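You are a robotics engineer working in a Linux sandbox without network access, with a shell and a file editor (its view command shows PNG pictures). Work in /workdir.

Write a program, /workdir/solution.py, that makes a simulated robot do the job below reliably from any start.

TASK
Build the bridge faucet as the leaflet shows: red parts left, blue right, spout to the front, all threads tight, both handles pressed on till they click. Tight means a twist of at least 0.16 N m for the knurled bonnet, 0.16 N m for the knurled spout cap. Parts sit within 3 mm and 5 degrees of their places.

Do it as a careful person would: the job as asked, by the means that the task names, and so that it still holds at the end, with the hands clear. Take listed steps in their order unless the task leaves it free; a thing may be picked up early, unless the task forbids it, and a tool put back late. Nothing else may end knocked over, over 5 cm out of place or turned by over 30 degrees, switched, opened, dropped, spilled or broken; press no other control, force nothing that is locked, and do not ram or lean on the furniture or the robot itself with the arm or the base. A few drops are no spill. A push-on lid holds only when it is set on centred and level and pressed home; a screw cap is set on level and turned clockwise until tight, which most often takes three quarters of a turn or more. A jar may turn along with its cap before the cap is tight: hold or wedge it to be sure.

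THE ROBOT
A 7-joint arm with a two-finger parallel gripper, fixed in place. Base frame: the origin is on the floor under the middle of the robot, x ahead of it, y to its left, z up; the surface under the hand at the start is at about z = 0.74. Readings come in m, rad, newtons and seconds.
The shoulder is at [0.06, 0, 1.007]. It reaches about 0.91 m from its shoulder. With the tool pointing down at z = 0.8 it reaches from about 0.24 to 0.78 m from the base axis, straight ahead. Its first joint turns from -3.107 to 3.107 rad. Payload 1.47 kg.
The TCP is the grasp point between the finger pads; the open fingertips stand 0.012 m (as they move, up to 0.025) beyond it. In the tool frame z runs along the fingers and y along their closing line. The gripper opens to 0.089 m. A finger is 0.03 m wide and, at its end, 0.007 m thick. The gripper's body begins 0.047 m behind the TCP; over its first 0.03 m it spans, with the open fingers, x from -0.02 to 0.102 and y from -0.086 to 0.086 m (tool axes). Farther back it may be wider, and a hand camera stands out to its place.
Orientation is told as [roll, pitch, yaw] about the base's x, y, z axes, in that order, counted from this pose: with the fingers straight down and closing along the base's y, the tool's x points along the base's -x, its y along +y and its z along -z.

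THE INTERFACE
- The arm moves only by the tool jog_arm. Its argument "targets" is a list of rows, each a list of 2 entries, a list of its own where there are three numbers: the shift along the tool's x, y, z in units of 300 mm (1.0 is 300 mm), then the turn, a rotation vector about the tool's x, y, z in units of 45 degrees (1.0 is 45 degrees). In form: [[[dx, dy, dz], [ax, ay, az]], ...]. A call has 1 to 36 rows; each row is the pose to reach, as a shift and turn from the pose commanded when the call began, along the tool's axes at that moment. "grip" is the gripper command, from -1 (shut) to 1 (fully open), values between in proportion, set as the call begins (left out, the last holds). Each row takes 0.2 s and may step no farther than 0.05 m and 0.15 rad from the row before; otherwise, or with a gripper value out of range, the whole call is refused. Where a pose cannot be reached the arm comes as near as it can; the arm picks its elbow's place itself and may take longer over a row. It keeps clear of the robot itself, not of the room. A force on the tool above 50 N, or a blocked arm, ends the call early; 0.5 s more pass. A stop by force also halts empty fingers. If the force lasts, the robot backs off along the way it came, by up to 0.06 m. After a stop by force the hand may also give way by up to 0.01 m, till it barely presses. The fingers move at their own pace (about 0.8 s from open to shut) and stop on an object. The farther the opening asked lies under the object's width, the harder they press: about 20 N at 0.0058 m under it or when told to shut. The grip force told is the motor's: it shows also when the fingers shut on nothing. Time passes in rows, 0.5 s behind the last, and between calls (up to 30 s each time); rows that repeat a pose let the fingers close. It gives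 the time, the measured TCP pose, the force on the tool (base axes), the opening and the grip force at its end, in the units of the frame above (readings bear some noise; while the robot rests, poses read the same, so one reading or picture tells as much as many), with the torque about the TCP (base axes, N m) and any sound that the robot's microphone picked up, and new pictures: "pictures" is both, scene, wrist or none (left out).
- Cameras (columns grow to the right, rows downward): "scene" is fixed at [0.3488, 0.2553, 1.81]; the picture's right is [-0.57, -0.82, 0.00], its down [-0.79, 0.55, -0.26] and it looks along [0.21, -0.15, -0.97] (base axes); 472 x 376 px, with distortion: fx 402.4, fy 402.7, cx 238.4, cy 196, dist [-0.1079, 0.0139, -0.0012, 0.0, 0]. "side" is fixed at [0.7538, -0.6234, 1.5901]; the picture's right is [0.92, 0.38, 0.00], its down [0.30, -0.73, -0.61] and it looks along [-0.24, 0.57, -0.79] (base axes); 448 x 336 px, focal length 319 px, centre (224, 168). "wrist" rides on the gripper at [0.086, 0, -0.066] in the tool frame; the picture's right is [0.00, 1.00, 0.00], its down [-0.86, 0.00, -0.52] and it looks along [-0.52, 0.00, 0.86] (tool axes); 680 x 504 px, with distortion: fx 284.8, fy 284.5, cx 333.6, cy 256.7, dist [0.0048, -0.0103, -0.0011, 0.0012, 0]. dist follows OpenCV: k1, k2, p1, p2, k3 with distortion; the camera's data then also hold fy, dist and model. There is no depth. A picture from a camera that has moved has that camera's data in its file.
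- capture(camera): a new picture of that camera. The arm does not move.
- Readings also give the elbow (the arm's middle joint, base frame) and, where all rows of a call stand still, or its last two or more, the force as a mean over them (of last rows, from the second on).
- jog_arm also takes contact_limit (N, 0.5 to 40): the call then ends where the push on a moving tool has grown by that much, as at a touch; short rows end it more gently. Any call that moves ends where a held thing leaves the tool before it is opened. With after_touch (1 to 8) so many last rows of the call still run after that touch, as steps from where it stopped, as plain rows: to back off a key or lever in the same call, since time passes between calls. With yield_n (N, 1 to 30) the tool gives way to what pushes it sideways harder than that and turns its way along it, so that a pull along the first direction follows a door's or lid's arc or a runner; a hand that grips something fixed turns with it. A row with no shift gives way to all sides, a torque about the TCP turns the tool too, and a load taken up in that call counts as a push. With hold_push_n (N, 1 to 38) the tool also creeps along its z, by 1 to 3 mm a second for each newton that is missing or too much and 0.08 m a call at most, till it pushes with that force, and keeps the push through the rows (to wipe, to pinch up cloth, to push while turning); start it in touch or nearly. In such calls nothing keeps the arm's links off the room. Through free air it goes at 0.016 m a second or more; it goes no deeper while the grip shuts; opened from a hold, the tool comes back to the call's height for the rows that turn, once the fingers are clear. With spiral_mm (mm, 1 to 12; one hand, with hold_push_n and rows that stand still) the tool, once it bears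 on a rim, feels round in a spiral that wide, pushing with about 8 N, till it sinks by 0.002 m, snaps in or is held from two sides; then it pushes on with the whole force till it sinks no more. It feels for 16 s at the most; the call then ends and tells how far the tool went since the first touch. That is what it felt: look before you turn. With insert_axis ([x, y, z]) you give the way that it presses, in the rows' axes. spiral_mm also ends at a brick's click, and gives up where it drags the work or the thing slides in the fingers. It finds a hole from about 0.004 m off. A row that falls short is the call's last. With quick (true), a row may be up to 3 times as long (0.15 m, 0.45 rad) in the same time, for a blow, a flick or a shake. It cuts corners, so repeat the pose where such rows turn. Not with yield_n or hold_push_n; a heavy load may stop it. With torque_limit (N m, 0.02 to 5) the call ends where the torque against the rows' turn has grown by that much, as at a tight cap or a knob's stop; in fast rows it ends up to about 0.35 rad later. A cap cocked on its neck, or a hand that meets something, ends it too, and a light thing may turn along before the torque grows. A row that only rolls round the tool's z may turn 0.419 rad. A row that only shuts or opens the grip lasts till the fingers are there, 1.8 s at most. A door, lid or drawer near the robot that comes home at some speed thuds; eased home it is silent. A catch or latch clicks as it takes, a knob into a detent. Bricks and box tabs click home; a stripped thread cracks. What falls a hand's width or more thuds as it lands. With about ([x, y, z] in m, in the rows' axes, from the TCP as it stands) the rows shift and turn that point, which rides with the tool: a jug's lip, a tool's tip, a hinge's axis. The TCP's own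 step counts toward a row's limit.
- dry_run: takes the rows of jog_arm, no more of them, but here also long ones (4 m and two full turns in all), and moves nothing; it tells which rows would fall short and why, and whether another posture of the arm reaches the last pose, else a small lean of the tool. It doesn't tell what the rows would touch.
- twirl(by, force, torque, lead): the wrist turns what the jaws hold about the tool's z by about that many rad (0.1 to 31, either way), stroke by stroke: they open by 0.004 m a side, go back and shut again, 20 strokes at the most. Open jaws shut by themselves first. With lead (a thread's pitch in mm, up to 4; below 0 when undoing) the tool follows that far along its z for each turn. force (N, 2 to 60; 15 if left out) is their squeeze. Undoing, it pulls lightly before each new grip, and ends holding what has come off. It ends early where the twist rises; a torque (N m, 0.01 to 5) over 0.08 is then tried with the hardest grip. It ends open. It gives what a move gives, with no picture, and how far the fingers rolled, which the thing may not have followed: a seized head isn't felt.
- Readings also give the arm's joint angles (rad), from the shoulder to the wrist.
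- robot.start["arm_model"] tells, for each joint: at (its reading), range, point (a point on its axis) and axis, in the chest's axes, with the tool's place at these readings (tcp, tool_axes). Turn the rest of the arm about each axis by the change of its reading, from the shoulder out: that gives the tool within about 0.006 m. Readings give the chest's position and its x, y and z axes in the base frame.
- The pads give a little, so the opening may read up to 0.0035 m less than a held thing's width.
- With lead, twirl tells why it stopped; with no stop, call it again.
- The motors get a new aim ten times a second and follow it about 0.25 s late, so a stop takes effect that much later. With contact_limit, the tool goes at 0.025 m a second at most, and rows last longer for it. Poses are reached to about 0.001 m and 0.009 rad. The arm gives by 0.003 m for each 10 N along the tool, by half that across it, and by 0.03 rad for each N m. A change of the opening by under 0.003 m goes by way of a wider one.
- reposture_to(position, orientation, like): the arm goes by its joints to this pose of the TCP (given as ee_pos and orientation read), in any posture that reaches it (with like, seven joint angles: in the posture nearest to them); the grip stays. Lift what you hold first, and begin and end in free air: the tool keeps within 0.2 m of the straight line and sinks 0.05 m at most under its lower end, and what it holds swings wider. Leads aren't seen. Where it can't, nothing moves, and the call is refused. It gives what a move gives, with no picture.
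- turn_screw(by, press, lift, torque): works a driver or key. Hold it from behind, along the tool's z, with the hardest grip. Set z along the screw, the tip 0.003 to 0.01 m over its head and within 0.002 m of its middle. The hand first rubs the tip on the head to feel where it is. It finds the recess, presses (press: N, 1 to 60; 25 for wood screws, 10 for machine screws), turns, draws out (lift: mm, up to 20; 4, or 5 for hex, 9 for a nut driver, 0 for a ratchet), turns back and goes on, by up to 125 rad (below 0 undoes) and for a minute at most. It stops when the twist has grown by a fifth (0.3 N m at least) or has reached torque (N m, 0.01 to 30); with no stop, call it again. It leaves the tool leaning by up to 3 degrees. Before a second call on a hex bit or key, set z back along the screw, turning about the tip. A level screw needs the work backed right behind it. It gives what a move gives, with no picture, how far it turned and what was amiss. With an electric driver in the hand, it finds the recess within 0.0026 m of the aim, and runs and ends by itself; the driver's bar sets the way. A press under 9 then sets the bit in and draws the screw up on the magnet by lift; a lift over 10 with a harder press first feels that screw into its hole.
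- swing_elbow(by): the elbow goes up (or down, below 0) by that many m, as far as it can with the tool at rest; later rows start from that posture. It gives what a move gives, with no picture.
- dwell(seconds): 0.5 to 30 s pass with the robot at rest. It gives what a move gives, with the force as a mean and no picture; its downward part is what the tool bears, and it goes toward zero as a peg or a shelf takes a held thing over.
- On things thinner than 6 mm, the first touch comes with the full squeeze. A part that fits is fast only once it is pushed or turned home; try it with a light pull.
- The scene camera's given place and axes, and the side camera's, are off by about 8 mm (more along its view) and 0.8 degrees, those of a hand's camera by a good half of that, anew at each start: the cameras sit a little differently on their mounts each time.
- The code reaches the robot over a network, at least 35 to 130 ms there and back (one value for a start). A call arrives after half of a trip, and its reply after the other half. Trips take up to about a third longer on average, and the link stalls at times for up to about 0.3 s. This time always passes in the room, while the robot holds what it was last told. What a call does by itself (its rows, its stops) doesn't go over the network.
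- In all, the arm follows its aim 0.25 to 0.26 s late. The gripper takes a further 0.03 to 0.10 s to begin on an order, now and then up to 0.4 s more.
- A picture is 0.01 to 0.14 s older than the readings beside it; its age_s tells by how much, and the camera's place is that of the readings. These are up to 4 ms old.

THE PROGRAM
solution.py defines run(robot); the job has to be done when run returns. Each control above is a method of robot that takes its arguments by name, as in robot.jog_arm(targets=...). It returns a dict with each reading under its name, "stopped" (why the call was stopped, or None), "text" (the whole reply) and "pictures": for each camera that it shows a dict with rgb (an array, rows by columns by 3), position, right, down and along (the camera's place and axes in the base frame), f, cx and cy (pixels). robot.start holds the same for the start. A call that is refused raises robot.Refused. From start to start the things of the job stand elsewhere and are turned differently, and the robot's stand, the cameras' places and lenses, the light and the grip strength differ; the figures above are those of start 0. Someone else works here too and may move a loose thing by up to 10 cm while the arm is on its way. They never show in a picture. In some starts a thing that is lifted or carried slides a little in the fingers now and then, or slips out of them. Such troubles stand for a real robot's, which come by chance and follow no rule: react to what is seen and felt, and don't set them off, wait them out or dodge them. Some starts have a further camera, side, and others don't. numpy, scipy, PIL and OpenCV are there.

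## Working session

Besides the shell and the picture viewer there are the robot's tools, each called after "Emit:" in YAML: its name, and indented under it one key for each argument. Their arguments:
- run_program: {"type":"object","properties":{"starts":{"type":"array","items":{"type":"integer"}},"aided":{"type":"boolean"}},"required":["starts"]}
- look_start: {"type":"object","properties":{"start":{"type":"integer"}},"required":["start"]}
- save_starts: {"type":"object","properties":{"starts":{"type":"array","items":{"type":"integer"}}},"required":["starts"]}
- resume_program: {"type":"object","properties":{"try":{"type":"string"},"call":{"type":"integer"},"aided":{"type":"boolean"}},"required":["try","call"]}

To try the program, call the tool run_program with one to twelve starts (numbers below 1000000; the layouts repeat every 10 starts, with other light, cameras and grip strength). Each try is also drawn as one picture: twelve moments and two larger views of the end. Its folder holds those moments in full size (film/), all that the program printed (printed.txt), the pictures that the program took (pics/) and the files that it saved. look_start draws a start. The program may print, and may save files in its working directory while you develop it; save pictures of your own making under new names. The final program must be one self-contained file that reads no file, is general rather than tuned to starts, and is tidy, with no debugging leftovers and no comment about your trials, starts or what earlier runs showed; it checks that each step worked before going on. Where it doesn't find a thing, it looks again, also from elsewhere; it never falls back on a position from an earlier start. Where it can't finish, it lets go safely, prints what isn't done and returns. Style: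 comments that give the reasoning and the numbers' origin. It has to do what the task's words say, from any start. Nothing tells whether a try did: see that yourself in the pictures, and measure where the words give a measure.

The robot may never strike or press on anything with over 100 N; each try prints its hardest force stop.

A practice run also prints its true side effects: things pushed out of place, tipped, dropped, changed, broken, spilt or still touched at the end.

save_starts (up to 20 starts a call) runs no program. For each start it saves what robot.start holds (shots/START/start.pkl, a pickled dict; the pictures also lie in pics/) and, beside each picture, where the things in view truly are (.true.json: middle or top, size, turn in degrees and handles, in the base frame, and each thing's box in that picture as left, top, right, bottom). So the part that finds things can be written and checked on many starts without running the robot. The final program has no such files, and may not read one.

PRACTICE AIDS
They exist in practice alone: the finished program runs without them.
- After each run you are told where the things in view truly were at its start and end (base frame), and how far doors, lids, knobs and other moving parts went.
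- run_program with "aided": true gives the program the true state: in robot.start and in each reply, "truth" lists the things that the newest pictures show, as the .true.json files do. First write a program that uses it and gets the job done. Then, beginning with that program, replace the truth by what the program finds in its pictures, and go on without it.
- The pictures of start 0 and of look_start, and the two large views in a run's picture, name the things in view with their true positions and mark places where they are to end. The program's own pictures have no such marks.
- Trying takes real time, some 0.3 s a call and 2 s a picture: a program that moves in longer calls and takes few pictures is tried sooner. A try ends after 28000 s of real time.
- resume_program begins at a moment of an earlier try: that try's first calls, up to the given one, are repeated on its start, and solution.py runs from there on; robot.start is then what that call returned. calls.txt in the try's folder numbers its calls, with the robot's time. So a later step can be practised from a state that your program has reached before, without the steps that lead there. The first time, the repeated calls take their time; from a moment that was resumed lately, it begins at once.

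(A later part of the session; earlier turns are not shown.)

```bash
cd /workdir && cat src/1_*.py src/2_*.py
```

```text
"""Builds the bridge faucet in the leaflet's order: cartridges, bonnets, collar, spout, cap, handles.

Everything is found with the wrist camera, whose mounting error is first worked out from
its own pictures. Parts are located by fitting their outlines, on the table, in the hand
and on the faucet. Moves are checked against a height map of the table.

Poses are 4 x 4 matrices in metres. Shapes are written in mm, as measured in close
pictures; a part's origin is the middle of its underside and its z is its axis.
"""
import itertools
from contextlib import suppress
from dataclasses import dataclass, replace
from functools import cached_property, lru_cache, partial
from types import SimpleNamespace

import cv2
import numpy as np
from scipy.optimize import least_squares
from scipy.spatial.transform import Rotation

MM = 0.001
DEG = np.pi / 180
X, Y, Z = np.eye(3)
WIDE_OPEN = 89 * MM
inv, norm = np.linalg.inv, np.linalg.norm


class Trouble(Exception):
    """A step did not work; the caller looks again and retries."""


class NoWay(Trouble):
    """The arm can't get there."""


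# ---------------------------------------------------------------- poses

def shift(by):
    pose = np.eye(4)
    pose[:3, 3] = by
    return pose


def turn(rotvec, about=(0, 0, 0)):
    pose = np.eye(4)
    pose[:3, :3] = cv2.Rodrigues(np.array(rotvec, float))[0]
    pose[:3, 3] = about - pose[:3, :3] @ about
    return pose


def place(pose, points):
    return np.asarray(points) @ pose[:3, :3].T + pose[:3, 3]


def rotvec_of(pose):
    return Rotation.from_matrix(pose[:3, :3]).as_rotvec()


def tilt_of(pose):
    return np.arccos(np.clip(pose[2, 2], -1, 1))


def heading_of(vector):
    return np.arctan2(vector[1], vector[0])


def spin_of(pose):
    """The turn about z that is left when the tilt is taken out."""
    return np.arctan2(pose[1, 0] - pose[0, 1], pose[0, 0] + pose[1, 1])


def wrap(angle, period=2 * np.pi):
    return (angle + period / 2) % period - period / 2


def unit(vectors):
    return vectors / norm(vectors, axis=-1, keepdims=True)


def steps(start, end, step):
    """Evenly spaced numbers after start, up to end."""
    return np.linspace(start, end, int(abs(end - start) / step) + 2)[1:]


def line(start, end, step, turn_step=0.12):
    """Evenly spaced poses after start, up to end."""
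    way = inv(start) @ end
    rotvec = rotvec_of(way)
    count = max(1, int(np.ceil(max(norm(way[:3, 3]) / step, norm(rotvec) / turn_step))))
    return [start @ shift(way[:3, 3] * k / count) @ turn(rotvec * k / count)
            for k in range(1, count + 1)]


# ---------------------------------------------------------------- shapes

def lathe(profile, at=(0, 0, 0), rotvec=(0, 0, 0)):
    """Points on a convex turned piece, from its (radius, height) pairs."""
    angle = np.linspace(0, 2 * np.pi, 32, endpoint=False)
    points = [np.c_[r * np.cos(angle), r * np.sin(angle), np.full(32, z)] for r, z in profile]
    return place(shift(at) @ turn(rotvec), np.vstack(points)) * MM


def box(xs, ys, zs):
    return np.array(list(itertools.product(xs, ys, zs))) * MM


def tube(path, radius):
    """Convex pieces of a bent tube whose middle line lies in the y-z plane."""
    rings = [lathe([(radius, 0)], point, X * np.arctan2(-way[1], way[2]))
             for point, way in zip(path, np.gradient(path, axis=0))]
    return [np.vstack(pair) for pair in zip(rings, rings[1:])]


@dataclass(eq=False)
class Hold:
    """A place where a part can be pinched."""
    centre: tuple               # mm
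    width: float                # m
    depths: tuple               # how far the fingertips may pass the centre, in mm, best first
    turned: tuple = (0, 0, 0)   # rotation vector in degrees that takes the part's y to the closing line
    for_fitting: bool = True    # else it only serves to turn the part over or get it out of a corner
    slack: float = 16 * MM      # how much wider the fingers open to get round it

    def grip(self, slant=0, edge=0, depth=None):
        """The tool's pose in the part's frame: slanted about the closing line, and with the
        centre so far towards the pads' edge."""
        depth = (depth or self.depths[0]) * MM
        return (shift(np.array(self.centre) * MM) @ turn(np.array(self.turned) * DEG) @ turn(Y * (np.pi + slant))
                @ shift((-edge, 0, depth - fingertip(self.width))))

    @property
    def opening(self):
        return min(self.width + self.slack, WIDE_OPEN)


def spare_hold(height, width, turned=(0, 0, 0)):
    return Hold((0, 0, height), width * MM, (7, 3), turned, for_fitting=False)


@dataclass(eq=False)
class Shape:
    pieces: list                # convex point sets whose union is the thing
    spine: np.ndarray           # points well inside it, in its main colour
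    holds: tuple = ()
    mouths: tuple = ()          # rims within the outline: radius, height, and the cosine of the
                                # line of sight with z beyond which they show
    rests: tuple = (0,)         # tilts in degrees in which it can lie, or lean on a board's edge
    lay_downs: tuple = ()       # tilts at which letting go brings it nearer to upright, best first
    period: float = 0           # it looks the same after this turn about z; 0 if it is round

    @cached_property
    def points(self):
        return np.vstack(self.pieces)

    @cached_property
    def middle(self):
        return self.spine.mean(0)

    @cached_property
    def spins(self):
        return [turn(Z * angle) for angle in np.arange(0, 6.28, self.period or 15 * DEG)]


def spine(*points):
    return np.array(points) * MM


def bend(y, z, radius, start):
    """A quarter circle in the y-z plane, anticlockwise from this angle."""
    return [(0, y + radius * np.cos(a), z + radius * np.sin(a)) for a in np.linspace(start, start + 90, 5) * DEG]


NECK = np.array([(0, -12, 17.7), (0, -26, 17.7), *bend(-41, 38.7, 21, 180)[::-1], (0, -62, 54), (0, -62, 70),
                 *bend(-91, 85.5, 29, 0), *bend(-107, 85.5, 29, 90), (0, -136, 66)])
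SLAB = box((-135, 135), (-80.5, 35.5), (0, 22))
BOARD = 14 * MM                 # thickness of the boards that parts are laid out on
END_TO_END = (90, 0, 0)

CARTRIDGE = Shape([lathe([(7.4, 0), (8.4, 1.5), (8.4, 36.3)]), lathe([(4.4, 36.3), (4.4, 72.5), (3, 74)])],
                  spine((0, 0, 20)), rests=(0, 92),
                  holds=(Hold((0, 0, 52), 9.6 * MM, (10, 6, 3)), spare_hold(20, 17), spare_hold(37, 74, END_TO_END)))
BONNET = Shape([lathe([(18.9, 0), (19.4, 1.5), (19.7, 15), (17.9, 24), (15.5, 29), (12.6, 32), (9, 34)])],
               spine((0, 0, 16)), holds=(Hold((0, 0, 11), 39 * MM, (7, 4)), spare_hold(17, 34, END_TO_END)),
               mouths=((6.2, 33.6, 0.35), (19, 0, -0.35), (14.7, 0.3, -0.35), (5.7, 30, -0.94)),
               rests=(0, 25, 60, 95, 148), lay_downs=(0, 15, 30, 90))
COLLAR = Shape([lathe([(16, 0), (18, 4), (18, 10), (16, 14)])],
               spine((0, 0, 7)), holds=(Hold((0, 0, 8), 35 * MM, (5, 3)), spare_hold(7, 14, END_TO_END)),
               mouths=((8.7, 13.3, 0.35), (16, 14, 0.35), (8.7, 0.7, -0.35), (16, 0, -0.35)),
               rests=(0, 35, 90), lay_downs=(0, 20, 40))
CAP = Shape([lathe([(12, 0), (14.1, 2), (14.8, 13.5), (6.5, 18)]),
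             lathe([(6.5, 18), (9.2, 25), (6.4, 31.2), (1.5, 35.5)])],
            spine((0, 0, 13)), mouths=((5, 0, -0.35),),
            holds=(Hold((0, 0, 10), 29.5 * MM, (7, 4)), spare_hold(25, 19.5), spare_hold(18, 36, END_TO_END)),
            rests=(0, 30, 75, 114), lay_downs=(0, 15, 30))
HANDLE = Shape([lathe([(10.6, 0), (13, 29), (12, 30)])]
               + [place(turn(Z * k * np.pi / 2), lathe(profile, (0, 0, 20.3), Y * np.pi / 2)) for k in range(4)
                  for profile in ([(5, 9), (4.5, 19)], [(4.5, 19), (6.7, 23.3), (6.7, 28), (2.8, 30.5)])],
               spine((0, 0, 18)), rests=(0, 50, 180), lay_downs=(0, 15, 50, 75), period=np.pi / 2,
               holds=(Hold((0, 0, 20.5), 62 * MM, (10, 5)),
                      *(Hold((13, 13, 20.5), 50 * MM, (8, 4), (0, 0, heading), False) for heading in (45, 225))))
# The spout is pinched at its upright neck, over its centre of mass: held by the sleeve it
# would swing round. The first hold puts the camera over the sleeve; the others are for a
# spout that lies on its side.
SPOUT = Shape([lathe([(14, 0), (15, 1.5), (15, 39.8)]), *tube(NECK, 8.2),
               lathe([(10.4, 52.5), (10.4, 66)], (0, -136, 0))],
              spine((0, 0, 10), (0, 0, 30), *NECK[1::2]), rests=(0, 90, -90), period=2 * np.pi,
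              mouths=((15, 39.8, 0.35), (8.8, 39.6, 0.35), (8, 1, 0.94)),
              holds=(Hold((0, -65, 76), 18 * MM, (10,), (0, 0, -90)),
                     *(Hold((0, -62, 62), 18 * MM, (7, 4), (0, 0, heading)) for heading in (0, 180))))
# The body's origin is on the table under the riser. The leaflet's view from above has the
# slab's wide side (-y) in front, so left is -x.
BODY = Shape([lathe(profile, (x, 0, 0)) for x in (-100, 100) for profile in (
                 [(27.5, 24), (27.5, 24.6), (11, 34)], [(11, 34), (11, 73)], [(18.3, 73), (18.3, 107.5)],
                 [(12.3, 107.5), (12.3, 115), (11, 117)])]
             + [lathe([(9, -90), (9, 90)], (0, 0, 82), Y * np.pi / 2), lathe([(12.6, 66), (16.2, 74), (16.2, 100)]),
                lathe([(18.7, 110.5), (18.7, 112)]), lathe([(6.8, 112), (6.8, 166)]), lathe([(3.2, 166), (3.2, 177)])],
             spine(*[(x, 0, 82) for x in range(-100, 101, 25)],
                   *[(x, 0, z) for x in (-100, 100) for z in (30, 55)]), period=2 * np.pi)


@dataclass(eq=False)
class Seat:
    """How a part goes on; heights are those of its underside over the table."""
    top: float                  # it clears what it goes over or into
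    entry: float                # the close fit begins
    rest: float                 # it is home, or sits on its thread
    push: float                 # N; a greater push on the way means that it has caught
    thread: float = 0           # how far it sinks in the three turns of its thread


@dataclass(eq=False)
class Part:
    name: str
    shape: Shape
    colour: str
    across: float = 0           # its place along the bridge
    seat: Seat = None
    pose: np.ndarray = None     # where it was last seen or put; None if not known
    fitted: bool = False        # it sits on the faucet

    @property
    def middle(self):
        return place(self.pose, self.shape.middle)


def fingertip(width):
    """How far the fingertips stand beyond the TCP: the fingers swing on 55 mm links, from
    12 mm when fully open to 25 mm at an opening of 18 mm."""
    return np.sqrt((55 * MM) ** 2 - (width / 2 - 9 * MM) ** 2) - 30 * MM


def finger_boxes(width):
    """Pad, shank, knuckle and outer link of both fingers, in the tool frame."""
    half, tip = width / 2 / MM, fingertip(width) / MM
    finger = [box((-15, 15), (half, half + 7), (tip - 10, tip)),
              box((-15, 15), (half, half + 13), (tip - 40, tip - 10)),
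              box((-15, 15), (half, half + 22), (tip - 54, tip - 40)),
              box((-15, 15), (half + 5, half + 36), (tip - 68, tip - 54)),
              box((-7, 7), (half + 5, half + 52), (tip - 100, tip - 68))]
    return finger + [corners * (1, -1, 1) for corners in finger]


PALM = [box((-24, 24), (-54, 54), (-90, -47)), box((-55, 38), (-54, 54), (-175, -90))]
CAMERA_BOXES = [box((70, 110), (-15, 15), (-100, -60)), box((38, 70), (-7, 7), (-125, -92))]


@lru_cache
def hand_points(width):
    """Points on the hand, closer together than the thinnest obstacle is wide."""
    points = []
    for corners in finger_boxes(width) + PALM + CAMERA_BOXES:
        low, high = corners.min(0), corners.max(0)
        ticks = [np.linspace(a, b, int((b - a) / (8 * MM)) + 2) for a, b in zip(low, high)]
        grid = np.array(list(itertools.product(*ticks)))
        points.append(grid[((grid == low) | (grid == high)).any(1)])
    return np.vstack(points)


# ---------------------------------------------------------------- pictures

CLIPPED = 244       # with the grain, a channel brighter than this may have hit its limit


def ramp(value, low, high):
    return np.clip((value - low) / (high - low), 0, 1)


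def chroma(rgb):
    """log(R/G) and log(G/B), which hardly change with brightness; the 8 tames dark noise."""
    logs = np.log(rgb.astype(np.float32) + 8)
    return logs[..., :2] - logs[..., 1:]


def wood_of(views):
    """The table's chroma: it fills most of the pictures ahead of the fingers, and is warmer than the rest."""
    pixels = np.vstack([view.rgb[:300:3, ::3].reshape(-1, 3) for view in views])
    colours = chroma(pixels[pixels.max(1) < CLIPPED])
    warmth = colours.sum(1)
    return np.median(colours[warmth > np.median(warmth)], 0)


def sample(image, pixels):
    return cv2.remap(image, pixels.astype(np.float32), None, cv2.INTER_LINEAR,
                     borderMode=cv2.BORDER_REPLICATE)


@dataclass
class Camera:
    """What is learnt about the wrist camera at this start."""
    error: np.ndarray           # its true pose in the frame of the told one
    wood: np.ndarray            # chroma of the table; other colours are counted from it


class View:
    """A wrist picture, taken at rest."""

    def __init__(self, picture, camera, tool, width):
        self.rgb, self.camera, self.tool, self.width = picture["rgb"], camera, tool, width
        self.told = shift(picture["position"])
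        axes = np.column_stack([picture["right"], picture["down"], picture["along"]])
        self.told[:3, :3] = Rotation.from_matrix(axes).as_matrix()
        self.focal = np.array([picture["f"], picture.get("fy", picture["f"])])
        self.centre = np.array([picture["cx"], picture["cy"]]) - 0.5     # as array indices
        self.dist = np.array(picture.get("dist", np.zeros(5)), float)
        self.size = np.array(self.rgb.shape[1::-1])

    @property
    def eye(self):
        return self.told @ self.camera.error

    def project(self, points):
        eye = self.eye
        local = (points - eye[:3, 3]) @ eye[:3, :3]
        depth = np.maximum(local[..., 2], 0.005)
        x, y = local[..., 0] / depth, local[..., 1] / depth
        k1, k2, p1, p2, k3 = self.dist
        r2 = np.minimum(x * x + y * y, 3)       # the polynomial holds only up to the picture's corners
        gain = 1 + r2 * (k1 + r2 * (k2 + r2 * k3)) + np.clip(2 * p1 * y + 2 * p2 * x, -0.1, 0.1)
        return np.stack([x * gain + p2 * r2, y * gain + p1 * r2], -1) * self.focal + self.centre

    def rays(self, pixels):
        """Unit rays in the camera's frame."""
        flat = cv2.undistortPoints(((pixels - self.centre) / self.focal)[:, None], np.eye(3), self.dist)
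        return unit(np.c_[flat[:, 0], np.ones(len(flat))])

    def paint(self, mask, pieces, pose):
        for piece in pieces:
            pixels = self.project(place(pose, piece)).round().astype(np.int32)
            cv2.fillConvexPoly(mask, cv2.convexHull(pixels), 1)

    def unhidden(self, others=(), before=None):
        """1 where neither the hand, nor the picture's border, nor the other parts hide things; of
< truncated lines 353-354 >
...e[:2], np.uint8)
        hidden[1:-1, 1:-1] = 0
        self.paint(hidden, PALM[:1] + finger_boxes(self.width), self.tool)
        eye = self.eye[:3, 3]
        far = np.inf if before is None else norm(before - eye)
        for part in others:
            self.paint(hidden, [piece for piece in part.shape.pieces
                                if norm(place(part.pose, piece.mean(0)) - eye) < far], part.pose)
        return 1 - cv2.dilate(hidden, np.ones((7, 7))).astype(np.float32)

    def shows(self, point):
        return sample(self.unhidden(), self.project(point)[None, None])[0, 0] > 0.9

    @cached_property
    def colours(self):
        """How much each pixel looks like each material, from 0 to 1.

        Counted from the wood's chroma, brass lies near (0, 0.37), red (0.8, -0.13), blue
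        (-0.47, -0.73), the boards (-0.31, -0.3), white (-0.17, -0.18) and the walls (-0.12, -0.15).
        Shade and glare move wood along the line b = 1.3 a. The ramps lie between these clusters.
        """
        rgb = cv2.GaussianBlur(self.rgb.astype(np.float32), (0, 0), 0.6)
        a, b = np.moveaxis(chroma(rgb) - self.camera.wood, -1, 0)
        a = a - np.minimum(a, 0) * ramp(rgb[..., 0], CLIPPED, 252)      # overexposed wood would look yellow
        yellow = b - 1.3 * a
        # White has no colour of its own: it has far more blue light than its surroundings.
        around = cv2.medianBlur(np.ascontiguousarray(self.rgb[..., 2]), 71)
        bright = np.log((rgb[..., 2] + 8) / (around.astype(np.float32) + 8))
        return {
            "brass": ramp(yellow, 0.1, 0.26) * ramp(b, -0.2, -0.08),
            "glint": ramp(rgb[..., 1], 215, 240) * ramp(bright, -0.1, 0.1) * ramp(b, -0.4, -0.32),
            "red": ramp(a - np.maximum(b, 0), 0.14, 0.38),
            "blue": ramp(-b, 0.4, 0.55),
            "white": ramp(bright, 0.08, 0.3) * ramp(-b, 0.05, 0.13) * ramp(b, -0.4, -0.32),
            "board": ramp(-a, 0.22, 0.27) * ramp(b, -0.45, -0.38) * ramp(-b, 0.17, 0.23),
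            "wood": ramp(a + b, -0.2, -0.12) * ramp(-abs(yellow), -0.2, -0.12),
            "peg": ramp(a, -0.18, -0.02),
            "glare": ramp(rgb[..., 1], CLIPPED - 8, CLIPPED),
        }

    @cached_property
    def contrast(self):
        """Channels in which edges are sought; colour counts more than light, which shadows share."""
        r, g, b = np.moveaxis(self.rgb.astype(np.float32), -1, 0)
        return np.dstack([(r + g + b) / 3, 2.5 * (r - g), 2.5 * (g - b)])

    @cached_property
    def features(self):
        grey = cv2.cvtColor(self.rgb, cv2.COLOR_RGB2GRAY)
        sift = cv2.SIFT_create(2500, contrastThreshold=0.01)
        points, descriptors = sift.detectAndCompute(grey, self.unhidden().astype(np.uint8))
        # SIFT doubles the picture first, which puts its points a quarter pixel too far.
        return self.rays(np.array([point.pt for point in points]) - 0.25), descriptors


def calibrate(views):
    """The camera's mounting error, at which the rays to a feature seen in two views meet,
    and those features' places."""
    pairs, rays = [], []
    for i, j in itertools.combinations(range(len(views)), 2):
        (rays_i, marks_i), (rays_j, marks_j) = views[i].features, views[j].features
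        for best, second in cv2.BFMatcher().knnMatch(marks_i, marks_j, k=2):
            if best.distance < 0.7 * second.distance:
                pairs.append((i, j))
                rays.append((rays_i[best.queryIdx], rays_j[best.trainIdx]))
    if len(pairs) < 200:
        raise Trouble("too few features to calibrate the camera")
    pairs, rays = np.array(pairs), np.array(rays)
    told = np.array([view.told for view in views])

    def meet(error, chosen):
        eyes = (told @ shift(error[:3]) @ turn(error[3:]))[pairs[chosen]]
        first, second = np.einsum("nkij,nkj->kni", eyes[..., :3, :3], rays[chosen])
        base, across = eyes[:, 1, :3, 3] - eyes[:, 0, :3, 3], np.cross(first, second)
        sine = norm(across, axis=1) + 1e-9
        depths = [(np.cross(base, ray) * across).sum(1) / sine ** 2 for ray in (second, first)]
        miss = (base * across).sum(1) / sine / np.hypot(*depths) * views[0].focal[0]
        sound = (sine > 0.15) & (np.minimum(*depths) > 0.1) & (np.maximum(*depths) < 1)
        return miss, eyes[:, 0, :3, 3] + first * depths[0][:, None], sound

    error = np.zeros(6)
    for gate in (16, 3, 0.8):       # px; false matches drop out as the estimate sharpens
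        miss, _, sound = meet(error, slice(None))
        chosen = sound & (abs(miss) < gate)
        error = least_squares(lambda guess: meet(guess, chosen)[0], error,
                              loss="cauchy", f_scale=gate / 4, x_scale=0.01).x
    return shift(error[:3]) @ turn(error[3:]), meet(error, chosen)[1]


# ---------------------------------------------------------------- fitting outlines

def trace(pixels, points, gap):
    """Evenly spaced points on the convex hull of a projected point set, with outward normals."""
    order = cv2.convexHull(pixels.astype(np.float32), returnPoints=False)[:, 0]
    order = np.append(order, order[0])
    sides = np.diff(pixels[order], axis=0)
    lengths = norm(sides, axis=1) + 1e-9
    ends = np.cumsum(lengths)
    along = np.arange(0, ends[-1], gap)
    side = np.searchsorted(ends, along)
    share = ((ends[side] - along) / lengths[side])[:, None]
    return (points[order[side]] * share + points[order[side + 1]] * (1 - share),
            sides[side, ::-1] * (1, -1) / lengths[side, None], pixels[order])


def outline(shape, pose, view):
    """Points on the silhouette and on the mouths that face the camera, their normals in the
    picture, and which of them are on the silhouette."""
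    points = place(pose, shape.points)
    pixels = view.project(points).clip(-50, view.size + 50)
    corner, span = pixels.min(0) - 3, np.ptp(pixels, axis=0) + 7
    gap = max(1.5, span.max() / 60)
    cuts = np.cumsum([len(piece) for piece in shape.pieces])[:-1]
    traced = [trace(*piece, gap) for piece in zip(np.split(pixels, cuts), np.split(points, cuts))]
    mask = np.zeros((span[::-1] * 3).astype(int), np.uint8)       # thirds of a pixel
    for _, _, hull in traced:
        cv2.fillConvexPoly(mask, ((hull - corner) * 3).round().astype(np.int32), 1)
    points, normals = (np.vstack([piece[k] for piece in traced]) for k in (0, 1))
    outside = sample(mask, ((view.project(points) + 0.7 * normals - corner) * 3)[None])[0] == 0
    points, normals = points[outside], normals[outside]
    count, last = len(points), None
    for radius, height, cosine in shape.mouths:
        ring = place(pose, lathe([(radius, height)]))
        if unit(view.eye[:3, 3] - ring.mean(0)) @ pose[:3, 2] / cosine > 1:
            more, more_normals, hull = trace(view.project(ring), ring, min(gap, 2.5))
            # The far end of a bore shows only through its near end.
            shown = [abs(cosine) < 0.9 or cv2.pointPolygonTest(last, pixel, True) > 2 for pixel in view.project(more)]
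            points, normals = np.vstack([points, more[shown]]), np.vstack([normals, more_normals[shown]])
            last = hull.astype(np.float32)
    return points, normals, np.arange(len(points)) < count


ANY_WAY = (1, 1, 1, 1, 1, 1)        # how freely a fit may shift and turn along x, y, z
UPRIGHT = (1, 1, 1, 0, 0, 1)
RESTING = (1, 1, 0, 0, 0, 1)


class Fitter:
    """Fits a part's outline to a few views."""

    def __init__(self, part, views, others=(), held=False):
        self.shape, self.views, self.held = part.shape, views, held
        self.loose = not (held or part.fitted or part.shape is BODY)
        colours = [part.colour]
        if part.colour == "brass" or part.shape is CARTRIDGE:       # a cartridge's stem is brass
            colours += ["brass", "glint"]
        self.inside = [np.max([view.colours[colour] for colour in colours], 0) for view in views]
        before = place(part.pose, part.shape.spine[0]) if others and part.fitted else None
        self.unhidden = [view.unhidden(others, before) for view in views]

    def edges(self, pose, reach):
        """For each view that shows the outline, its visible points and the strength of an edge
        at every quarter pixel within reach along their normals."""
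        for index, view in enumerate(self.views):
            points, normals, outer = outline(self.shape, pose, view)
            if len(points) < 8:
                continue
            pixels = view.project(points)
            seen = sample(self.unhidden[index], pixels[None])[0] > 0.9
            share = seen.mean()
            if self.shape is CARTRIDGE and not self.held and tilt_of(pose) < 20 * DEG:
                seen &= points[:, 2] > pose[2, 3] + 21 * MM         # its foot is in a holder or a post
            if self.shape is SPOUT and self.held:
                seen &= norm(points - view.tool[:3, 3], axis=1) > 35 * MM       # it mirrors the black fingers
            if (seen & outer).sum() < 8:
                continue
            steps = np.arange(-reach - 3, reach + 3.1, 0.25)
            across = pixels[seen, None] + normals[seen, None] * steps[:, None]
            profile = sample(view.contrast, across)
            # The change over 1.5 px, against the brightness there ...
            change = norm(profile[:, 15:-9] - profile[:, 9:-15], axis=2) / (profile[..., 0].mean(1)[:, None] + 30)
            # ... and the part's colour in the 3 px inside less that in the 3 px outside.
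            colour = sample(self.inside[index], across)
            total = np.cumsum(colour, axis=1)
            drop = (total[:, 11:-13] + total[:, 12:-12] - total[:, :-24] - total[:, 23:-1]) / 11
            yield SimpleNamespace(view=view, share=share, points=points[seen], normals=normals[seen],
                                  outer=outer[seen], steps=steps[12:-12], colour=colour,
                                  strength=np.tanh(change) + 0.6 * drop * outer[seen, None])

    def refine(self, pose, reaches=(10, 8, 5, 4, 3, 2), freedom=ANY_WAY, frame=None, stiffness=0):
        """Robust Gauss-Newton steps that move the outline onto the edges.

        Freedom is told along and about the axes of frame, by default upright in the part's
        middle; a unit step is 1 mm or 0.04 rad. Stiffness holds the fit to the given pose
        in the ways that the views hardly show.
        """
        scale, total = np.array(freedom) * np.repeat([MM, 0.04], 3), np.zeros(6)
        for reach in reaches:
            *axes, pivot = (shift(place(pose, self.shape.middle)) if frame is None else frame)[:3].T
            axes, rows, misses, weights = np.array(axes), [], [], []
            for edge in self.edges(pose, reach):
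                points, project = edge.points, edge.view.project
                moves = np.concatenate([np.broadcast_to(axes[:, None], (3, *points.shape)),
                                        np.cross(axes[:, None], points - pivot)]) * scale[:, None, None]
                rows.append(((project(points + moves) - project(points)) * edge.normals).sum(2).T)
                misses.append(edge.steps[edge.strength.argmax(1)])
                weights.append(ramp(edge.strength.max(1), 0.08, 0.4))
            if not rows:
                break
            rows, misses, weights = np.vstack(rows), np.concatenate(misses), np.concatenate(weights)
            step = np.zeros(6)
            for spread in (reach, reach / 2, reach / 4, reach / 4, reach / 4):
                weighted = rows.T * weights / (1 + ((misses - rows @ step) / spread) ** 2)
                step = np.linalg.solve(weighted @ rows + (0.2 * reach + stiffness) * np.eye(6),
                                       weighted @ misses - stiffness * total)
            total += step
            pose = shift((step * scale)[:3] @ axes) @ turn((step * scale)[3:] @ axes, pivot) @ pose
        return pose

    def score(self, pose):
        """About the share of the silhouette that lies on an edge; a third does by chance. Mouths
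        add to it or take from it, and a loose part must stand out in its own colour."""
        hits, colour, seen = 0, 0, 0
        for edge in self.edges(pose, 4):
            near = edge.strength[:, abs(edge.steps) <= 0.75].max(1)
            hit = ramp(near / (edge.strength.max(1) + 1e-6), 0.6, 0.9) * ramp(near, 0.08, 0.2)
            hits += edge.share * (hit[edge.outer].sum() + 1.5 * (hit[~edge.outer] - 0.4).sum()) / len(hit) \
                * (len(hit) / edge.outer.sum()) ** 0.7
            colour += edge.share * (edge.colour[edge.outer, 8:24].mean() - edge.colour[edge.outer, -20:].mean())
            seen += edge.share
        if not seen:
            return 0
        stands_out = ramp(colour / seen, -0.05, 0.35) if self.loose else 1
        return hits / max(seen, 0.6 * min(len(self.views), 2)) * stands_out

    def best(self, guesses, freedom=ANY_WAY, doubt=lambda pose: 0):
        """The best score, less the doubt about its pose, that the guesses lead to, and that pose."""
        # The first steps only shift, lest a guess that is merely off lose its orientation.
        shifts = np.multiply(freedom, (1, 1, 1, 0.1, 0.1, 0.3))
        rough = [self.refine(self.refine(pose, (10, 7), shifts), (5, 4), freedom) for pose in guesses]
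        rough.sort(key=self.score, reverse=True)
        fine = [self.refine(pose, (5, 3, 3, 2, 2), freedom) for pose in rough[:6]]
        return max(((self.score(pose) - doubt(pose), pose) for pose in fine), key=lambda pair: pair[0])

    def in_hand(self, expected, drops):
        """Where a held part is. It can slide down by about one of the drops (mm), pivot about the
        closing line and spin about its own axis. The camera sees the first two as a shift up
        or down, so the edges that run across tell; of like fits the least change is taken."""
        view = self.views[0]
        closing = view.tool[:3, 1]
        across = unit(np.cross(closing, expected[:3, 2]))
        pinch = shift(place(view.tool, Z * (fingertip(view.width) - 12 * MM)))
        pinch[:3, :3] = np.c_[across, closing, np.cross(across, closing)]
        # The spout hangs from a thin tube and pivots easily; the others hardly do.
        spout = self.shape is SPOUT
        angles, doubts = ((0, -4, 4, -8, 8, -13, 13), (0.025, 0.01)) if spout else ((0, -6, 6, -13, 13), (0.015, 0.02))

        def match(pose):
            return sum(np.average(edge.strength.max(1), weights=edge.normals[:, 1] ** 2 + 0.1)
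                       for edge in self.edges(pose, 0.5))

        fits = []
        for drop, angle in itertools.product(drops, angles):
            guess = shift(-Z * drop * MM) @ pinch @ turn(Y * angle * DEG) @ inv(pinch) @ expected
            pose = self.refine(guess, (6, 4, 2, 2), (0.2, 0.1, 0.7, 0, 0.4, 0.3), pinch, 10)
            fits.append((match(pose) * (1 - np.abs([drop, angle]) @ doubts), pose))
        return max(fits, key=lambda pair: pair[0])[1]
```

```bash
cd /workdir && cat src/3_*.py src/4_*.py
```

```text
# ---------------------------------------------------------------- the table

class Grid:
    """Cells over the table: all that the arm can reach in front of it, and a rim beyond."""

    def __init__(self, cell):
        self.cell, self.corner = cell, np.array([0.1, -0.95])
        self.shape = (round(1.0 / cell), round(1.9 / cell))
        self.xy = np.moveaxis(np.indices(self.shape), 0, -1) * cell + self.corner

    def index(self, points):
        cells = ((points[..., :2] - self.corner) / self.cell).round().astype(int)
        return tuple(np.moveaxis(cells.clip(0, np.array(self.shape) - 1), -1, 0))

    def polygon(self, points):
        """The footprint of a convex point set, for OpenCV's drawing."""
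        return cv2.convexHull(np.column_stack(self.index(points)[::-1]).astype(np.int32))

    def disc(self, radius):
        return cv2.getStructuringElement(cv2.MORPH_ELLIPSE, (2 * round(radius / self.cell) + 1,) * 2)

    def votes(self, views, colour, heights, others=()):
        """For each height, the colour's mean over the views that see a cell there. It is high
        only where the views agree; one view alone counts half."""
        total = np.zeros((len(heights), *self.shape, 2), np.float32)
        for view in views:
            unhidden = view.unhidden(others)
            image = np.dstack([view.colours[colour] * unhidden, unhidden])
            for level, height in zip(total, heights):
                level += sample(image, view.project(np.dstack([self.xy, np.broadcast_to(height, self.shape)])))
        return total[..., 0] / np.maximum(total[..., 1], 2)


COARSE, FINE = Grid(4 * MM), Grid(2 * MM)


def wider_than(mask, width):
    return cv2.morphologyEx(mask.astype(np.uint8), cv2.MORPH_OPEN, FINE.disc(width / 2))


def stand_on(heights, pieces, pose):
    """Raises a height map to the tops of these pieces."""
    layer = np.zeros_like(heights)
    for points in sorted((place(pose, piece) for piece in pieces), key=lambda points: points[:, 2].max()):
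        cv2.fillConvexPoly(layer, FINE.polygon(points), points[:, 2].max())
    return np.maximum(heights, layer)


def face_front(pose, features):
    """The body's brass is the same from both sides; the slab's speckles, which give hundreds of
    features, show where its wide side is."""
    x, y, z = place(inv(pose), features).T
    beyond_narrow_side = (abs(x) < 135 * MM) & (abs(abs(y) - 60 * MM) < 18 * MM) & (abs(z - 22 * MM) < 5 * MM)
    side = np.sign(y[beyond_narrow_side]).sum()
    if abs(side) < 10:
        raise Trouble("the faucet's front can't be told")
    return pose if side < 0 else pose @ turn(Z * np.pi)


class Scene:
    """Where the faucet body, the parts and the obstacles are."""

    def __init__(self, parts):
        self.parts, self.body = parts, Part("faucet body", BODY, "brass")
        self.table = 0.74                                           # as told; measured later
        self.ground = np.full(FINE.shape, self.table, np.float32)   # table, boards and slab
        self.furniture = self.ground + 0.2                          # with pegs, leaflet and walls

    def known(self, but=None):
        return [part for part in [self.body, *self.parts] if part.pose is not None and part is not but]

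    def heights(self, but=None):
        heights = self.furniture
        for part in self.known(but):
            heights = stand_on(heights, part.shape.pieces, part.pose)
        return heights

    def lay(self, shape, turned, spot):
        """The pose of a shape that is turned so and rests on the ground with its middle over spot."""
        pose = turned @ shift(-shape.middle)
        lowest = place(pose, shape.points)[:, 2].min()
        return shift(np.append(spot[:2], self.ground[FINE.index(spot)] - lowest)) @ pose

    def ways_to_lie(self, shape, spot):
        for tilt in shape.rests:
            if tilt % 180:      # a tipped handle lies on two arms, hence the 45 degrees
                turns = [turn(Z * heading * DEG) @ turn(Y * tilt * DEG) @ turn(Z * 45 * DEG)
                         for heading in range(0, 360, 30 if shape is CARTRIDGE else 45)]
            else:
                turns = [turn(Z * heading * DEG) @ turn(Y * tilt * DEG)
                         for heading in ((0, 30, 60) if shape.period else (0,))]
            yield from (self.lay(shape, turned, spot) for turned in turns)

    def fit_loose(self, part, views, guesses):
        """The best score and pose of a part that should neither float nor sink into the ground."""
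        low, high = cv2.erode(self.ground, FINE.disc(4 * MM)), cv2.dilate(self.ground, FINE.disc(4 * MM))

        def doubt(pose):
            points = place(pose, part.shape.points)
            cells = FINE.index(points)
            off = max((points[:, 2] - high[cells]).min(), (low[cells] - points[:, 2]).max())
            return 0.15 * ramp(off, 1.5 * MM, 5 * MM)

        fitter = Fitter(part, views, self.known(part))
        score, pose = fitter.best(guesses, doubt=doubt)
        if part.shape is COLLAR and pose[2, 2] < 0:         # both its faces are alike
            pose = pose @ turn(X * np.pi, COLLAR.middle)
        if part.shape is not SPOUT:
            # Standing flat is by far the likeliest, and pins down three of the six numbers.
            upright = self.lay(part.shape, turn(Z * heading_of(pose[:, 0])), place(pose, part.shape.middle))
            flat = fitter.best([upright], RESTING)
            if flat[0] > score - 0.08:
                return flat
        return score, pose

    def seat_of(self, part, height):
        return self.body.pose @ shift((part.across, 0, height))

    def move_body(self, pose):
        for part in self.parts:
            if part.fitted:
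                part.pose = pose @ inv(self.body.pose) @ part.pose
        self.body.pose = pose

    def spots(self, part, views):
        """Likely places of a small part, best first: its colour, just over the ground."""
        cells = FINE.index(COARSE.xy)
        level = self.ground[cells] + min(part.shape.middle[2], 14 * MM)
        votes = COARSE.votes(views, part.colour, [level], self.known(part))[0]
        votes = cv2.GaussianBlur(votes ** 2 * (cv2.dilate(self.furniture[cells], COARSE.disc(0.008)) < self.table + 0.05), (0, 0), 2)
        peaks = np.argwhere((votes == cv2.dilate(votes, COARSE.disc(0.02))) & (votes > 0.04))
        peaks = sorted(map(tuple, peaks), key=lambda peak: -votes[peak])[:5]
        return [np.append(COARSE.xy[peak], level[peak]) for peak in peaks]

    def sweeps(self, part, views):
        """Likely poses of a long part: where its spine, lying in any way, meets most colour."""
        levels = np.arange(0.01, 0.14, 0.01)
        volume = COARSE.votes(views, part.colour, self.table + levels, self.known(part)) ** 2
        found = []
        for tilt, heading in itertools.product(part.shape.rests, range(0, 360, 5)):
            turned = turn(Z * heading * DEG) @ turn(Y * tilt * DEG)
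            lowest = min(0, place(turned, part.shape.points)[:, 2].min())
            for support in (0,) if part is self.body else (0, BOARD):
                pose = shift(Z * (support - lowest)) @ turned
                match = sum(np.roll(volume[abs(levels - point[2]).argmin()],
                                    -(point[:2] / COARSE.cell).round().astype(int), (0, 1))
                            for point in place(pose, part.shape.spine))
                cell = np.unravel_index(match.argmax(), match.shape)
                found.append((match.max(), shift(np.append(COARSE.xy[cell], self.table)) @ pose))
        return [pose for _, pose in sorted(found, key=lambda pair: -pair[0])[:4]]

    def candidates(self, part, views):
        """Scores and poses that the part may have, best first, apart from what known parts explain."""
        if len(part.shape.spine) > 1:
            return [self.fit_loose(part, views, self.sweeps(part, views))]
        found = []
        for spot in self.spots(part, views):
            nearest = sorted((view for view in views if view.shows(spot)),
                             key=lambda view: norm(view.eye[:3, 3] - spot))[:3]
            found.append(self.fit_loose(part, nearest, self.ways_to_lie(part.shape, spot)))
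        return sorted(found, key=lambda pair: -pair[0])

    def find_body(self, views):
        return Fitter(self.body, views).best(self.sweeps(self.body, views), UPRIGHT)[1]

    def map_ground(self, views, features):
        """The boards are the large blue-grey rectangles. What is wider than a part and no view
        shows as table, board or slab is taken to be tall."""
        ground = np.full(FINE.shape, self.table, np.float32)
        boards = wider_than(FINE.votes(views, "board", [self.table + BOARD], self.known())[0] > 0.45, 0.016)
        for contour in cv2.findContours(boards, cv2.RETR_EXTERNAL, cv2.CHAIN_APPROX_SIMPLE)[0]:
            if cv2.contourArea(contour) * FINE.cell ** 2 > 0.01:
                corners = cv2.boxPoints(cv2.minAreaRect(contour)).round().astype(np.int32)
                cv2.fillConvexPoly(ground, corners, self.table + BOARD)
        self.furniture = self.ground = stand_on(ground, [SLAB], self.body.pose)
        covered = cv2.dilate(self.heights(), FINE.disc(0.012)) > self.table + MM
        # Glare makes the table as white as the leaflet, but the leaflet's print gives features
        # higher than any small part, within 0.12 m of its every spot.
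        raised = np.zeros_like(ground)
        raised[FINE.index(features[features[:, 2] > self.table + 0.04])] = 1
        printed = cv2.boxFilter(raised * ~covered, -1, FINE.disc(0.12).shape, normalize=False) > 1.5
        wood, glare = (FINE.votes(views, colour, [self.table], self.known())[0] for colour in ("wood", "glare"))
        bare = wood + glare * ~printed > 0.25
        own_stand = norm(FINE.xy, axis=2) < 0.42
        _, patches = cv2.connectedComponents(wider_than(bare | covered | own_stand, 0.03))
        tall = wider_than(patches != patches[FINE.index(self.body.pose[:3, 3])], 0.07)
        # The leaflet leans back by 20 degrees; 16 are granted to whatever faces the robot.
        rise = np.zeros_like(ground)
        for row in range(1, len(rise)):
            rise[row] = tall[row] * (rise[row - 1] + FINE.cell / np.tan(16 * DEG))
        self.furniture = self.ground + rise + tall * np.float32(0.05)
        self.furniture[norm(FINE.xy - SHOULDER[:2], axis=2) < 0.11] = SHOULDER[2] + 0.08      # the arm's foot

    def map_pegs(self, views):
        """The boards carry wooden holders and pegs, up to 12 mm or up to 34 mm high."""
        on_board = (abs(self.ground - self.table - BOARD) < MM).astype(np.uint8)
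        low, high = FINE.votes(views, "peg", self.table + BOARD + np.array([0.008, 0.022]), self.known()) > 0.55
        pegs = cv2.erode(on_board, FINE.disc(0.014)) * low * np.where(high, 0.035, 0.013).astype(np.float32)
        self.furniture = np.maximum(self.furniture, self.ground + cv2.dilate(pegs, FINE.disc(0.002)))
        for part in self.known():
            if part.shape is SPOUT and not part.fitted and tilt_of(part.pose) < 10 * DEG:       # it hides its peg
                self.furniture = stand_on(self.furniture, [lathe([(8, 0), (8, 35)])], part.pose)

    def free_spots(self, part):
        """Level places within easy reach and clear of other things, best first."""
        heights = self.heights(part)
        steps = cv2.morphologyEx(heights, cv2.MORPH_GRADIENT, FINE.disc(FINE.cell)) > MM
        level, clear = (cv2.distanceTransform(mask.astype(np.uint8), cv2.DIST_L2, 3) * FINE.cell
                        for mask in (~steps, heights < self.table + 0.06))
        merit = np.minimum(level, 0.1) + 0.5 * np.minimum(clear, 0.25) - 0.5 * abs(norm(FINE.xy, axis=2) - 0.5)
        merit[(FINE.xy[..., 0] < 0.4) | (abs(FINE.xy[..., 1]) > 0.4)] = -1      # well inside the table
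        for _ in range(3):
            spot = FINE.xy[np.unravel_index(merit.argmax(), FINE.shape)]
            merit[norm(FINE.xy - spot, axis=2) < 0.12] = -1
            yield spot


# ---------------------------------------------------------------- the arm

SHOULDER = np.array([0.06, 0, 1.007])
TOOL_AT_ZERO = np.diag([-1.0, 1, -1])       # the tool's axes at orientation (0, 0, 0)


def outward(point):
    return unit((point[:3] - SHOULDER) * (1, 1, 0))


def lean_out(pose, angle):
    """Swings the fingers away from the robot about the TCP, which lengthens the reach."""
    return turn(np.cross(outward(pose[:3, 3]), Z) * angle, pose[:3, 3]) @ pose


def pointing_down(point, lean=0, roll=0):
    """At roll 0 the camera is on the far side and the last joint in mid-range."""
    return lean_out(shift(point) @ turn(Z * (heading_of(outward(point)) + roll)) @ turn(X * np.pi), lean)


class Chain:
    """The arm's kinematics, from the model that the robot tells."""

    def __init__(self, start):
        model = start["arm_model"]
        chest, tool = shift(start["chest position"]), shift(model["tcp"])
        chest[:3, :3], tool[:3, :3] = np.transpose(start["chest axes"]), np.transpose(model["tool_axes"])
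        self.at, self.tool = np.array(model["at"]), chest @ tool
        self.points, self.axes = place(chest, model["point"]), unit(model["axis"] @ chest[:3, :3].T)
        self.low, self.high = (np.array(model["range"]) + (0.1, -0.1)).T

    def forward(self, joints):
        """The tool's pose, and a point and the axis of each joint."""
        pose, points, axes = np.eye(4), [], []
        for point, axis, angle in zip(self.points, self.axes, joints - self.at):
            points.append(place(pose, point))
            axes.append(pose[:3, :3] @ axis)
            pose = pose @ turn(axis * angle, point)
        return pose @ self.tool, np.array(points), np.array(axes)

    def follow(self, pose, joints):
        """The joints at which the arm arrives at pose from these, by least motion as in a jog;
        None if it doesn't, or only with the elbow all but straight."""
        for _ in range(40):
            tool, points, axes = self.forward(joints)
            miss = np.append(pose[:3, 3] - tool[:3, 3], 0.3 * rotvec_of(pose @ inv(tool)))
            if norm(miss) < 0.3 * MM:
                bend = np.cross(unit(points[3] - points[1]), unit(points[5] - points[3])) @ axes[3]
                return joints if abs(bend) > 0.25 else None
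            rates = np.vstack([np.cross(axes, tool[:3, 3] - points).T, 0.3 * axes.T])
            step = np.zeros(7)
            for _ in range(2):      # the second time without joints that press on their stops
                rates[:, (joints + step < self.low) & (step < 0) | (joints + step > self.high) & (step > 0)] = 0
                step = rates.T @ np.linalg.solve(rates @ rates.T + 1e-4 * np.eye(6), miss)
                step *= min(1, 0.3 / (abs(step).max() + 1e-9))
            joints = np.clip(joints + step, self.low, self.high)
        return None

    def solve(self, pose):
        """A posture with the elbow up, from a start with the arm in the target's plane."""
        wrist = place(pose, -0.25 * Z)
        if norm(wrist - SHOULDER) > 0.72:       # upper arm, forearm and the wrist's offset
            return None
        joints = np.array([heading_of(outward(wrist)), 0, 0, 1.8, 0, 1.3, 0])
        joints[6] = spin_of(inv(self.forward(joints)[0]) @ pose)
        return self.follow(pose, np.clip(joints, self.low, self.high))


class Arm:
    """The robot's controls in terms of poses. Moves return why they stopped, or None."""

    def __init__(self, robot):
        self.robot, self.reading, self.chain = robot, robot.start, Chain(robot.start)
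        self.offset = np.zeros(3)       # of the position readings against the camera's
        self.camera = Camera(np.eye(4), np.zeros(2))
        self.mount = None               # the camera's pose in the tool frame
        self.heard = ""

    @property
    def pose(self):
        pose = shift(self.reading["ee_pos"] + self.offset)
        pose[:3, :3] = Rotation.from_euler("xyz", self.reading["orientation"]).as_matrix() @ TOOL_AT_ZERO
        return pose

    @property
    def joints(self):
        return np.array(self.reading["joint angles"])

    @property
    def width(self):
        return self.reading["width"]

    def call(self, control, **arguments):
        try:
            self.reading = getattr(self.robot, control)(**arguments)
        except self.robot.Refused as refusal:
            raise NoWay(f"{control} was refused: {refusal}") from refusal
        self.heard += f" {self.reading.get('heard', '')}"
        return self.reading["stopped"]

    def jog(self, poses, **options):
        """Rows count from the measured pose, so each call also makes up for the last one's miss."""
        poses = [self.pose, *poses]
        for first in range(0, len(poses) - 1, 36):
            ways = inv(poses[first]) @ poses[first + 1:first + 37]
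            rows = [[(way[:3, 3] / 0.3).tolist(), (rotvec_of(way) / (45 * DEG)).tolist()] for way in ways.round(9)]
            stopped = self.call("jog_arm", targets=rows, **options)
            if stopped:
                return stopped
        return None

    def feel(self, path, limit=8, step=5 * MM):
        """Goes along the path slowly enough to stop at a touch."""
        corners = [self.pose, *path]
        return self.jog([pose for pair in zip(corners, corners[1:]) for pose in line(*pair, step, 0.05)],
                        contact_limit=limit)

    def repose(self, joints):
        """Short legs, as only in those the joints are sure to go straight."""
        legs = int(abs(joints - self.joints)[:6].max() / 0.7) + 1
        for posture in np.linspace(self.joints, joints, legs + 1)[1:]:
            pose = self.chain.forward(posture)[0]
            orientation = Rotation.from_matrix(pose[:3, :3] @ TOOL_AT_ZERO).as_euler("xyz")
            if stopped := self.call("reposture_to", position=(pose[:3, 3] - self.offset).tolist(),
                                    orientation=orientation.tolist(), like=posture.tolist()):
                return stopped
        return None

    def carry(self, joints):
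        """The same way as repose, but at 0.1 m/s, so that a part that slips out isn't thrown."""
        poses, posture = [self.pose], self.joints
        for step in np.linspace(posture, joints, int(abs(joints - posture).max() / 0.01) + 2):
            pose = self.chain.forward(step)[0]
            if len(line(poses[-1], pose, 0.018, 0.1)) > 1 and posture is not None:
                poses.append(pose)
                posture = self.chain.follow(pose, posture)
        if posture is None or abs(posture - joints).max() > 0.5:
            return self.repose(joints)
        return self.jog(poses[1:] + [pose])

    def nudge(self, by):
        return self.jog(line(self.pose, shift(by) @ self.pose, 5 * MM))

    def steer(self, point, target, tolerance):
        """Brings a point that rides with the tool over the target. The arm moves in steps of
        about 1 mm, so it takes some nudges till one ends close enough."""
        for _ in range(14):
            miss = target - place(self.pose, point)
            if norm(miss[:2]) < tolerance and abs(miss[2]) < 1.2 * MM:
                break
            if stopped := self.nudge(0.7 * miss):
                return stopped
            tolerance *= 1.05
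        return None

    def weigh(self, seconds=1):
        """The force on the tool; a second's mean is good to 0.1 N."""
        self.call("dwell", seconds=seconds)
        return np.array(self.reading["mean force"])

    def open_to(self, width):
        self.jog([self.pose], grip=min(1, 2 * width / WIDE_OPEN - 1))

    def look(self):
        """A still row first, as a picture may be older than its readings."""
        self.jog([self.pose], pictures="wrist")
        return View(self.reading["pictures"]["wrist"], self.camera, self.pose, self.width)

    def calibrate(self, views):
        """Learns the camera's error and the readings' offset; gives the features' places."""
        self.camera.error, points = calibrate(views)
        turns = np.vstack([np.c_[view.tool[:3, :3], np.eye(3)] for view in views])
        levers = np.concatenate([view.told[:3, 3] - view.tool[:3, 3] for view in views])
        change = np.linalg.lstsq(turns, levers, rcond=None)[0][3:]
        self.offset += change
        for view in views:
            view.tool = shift(change) @ view.tool
        self.mount = inv(views[0].tool) @ views[0].eye
        return points
```

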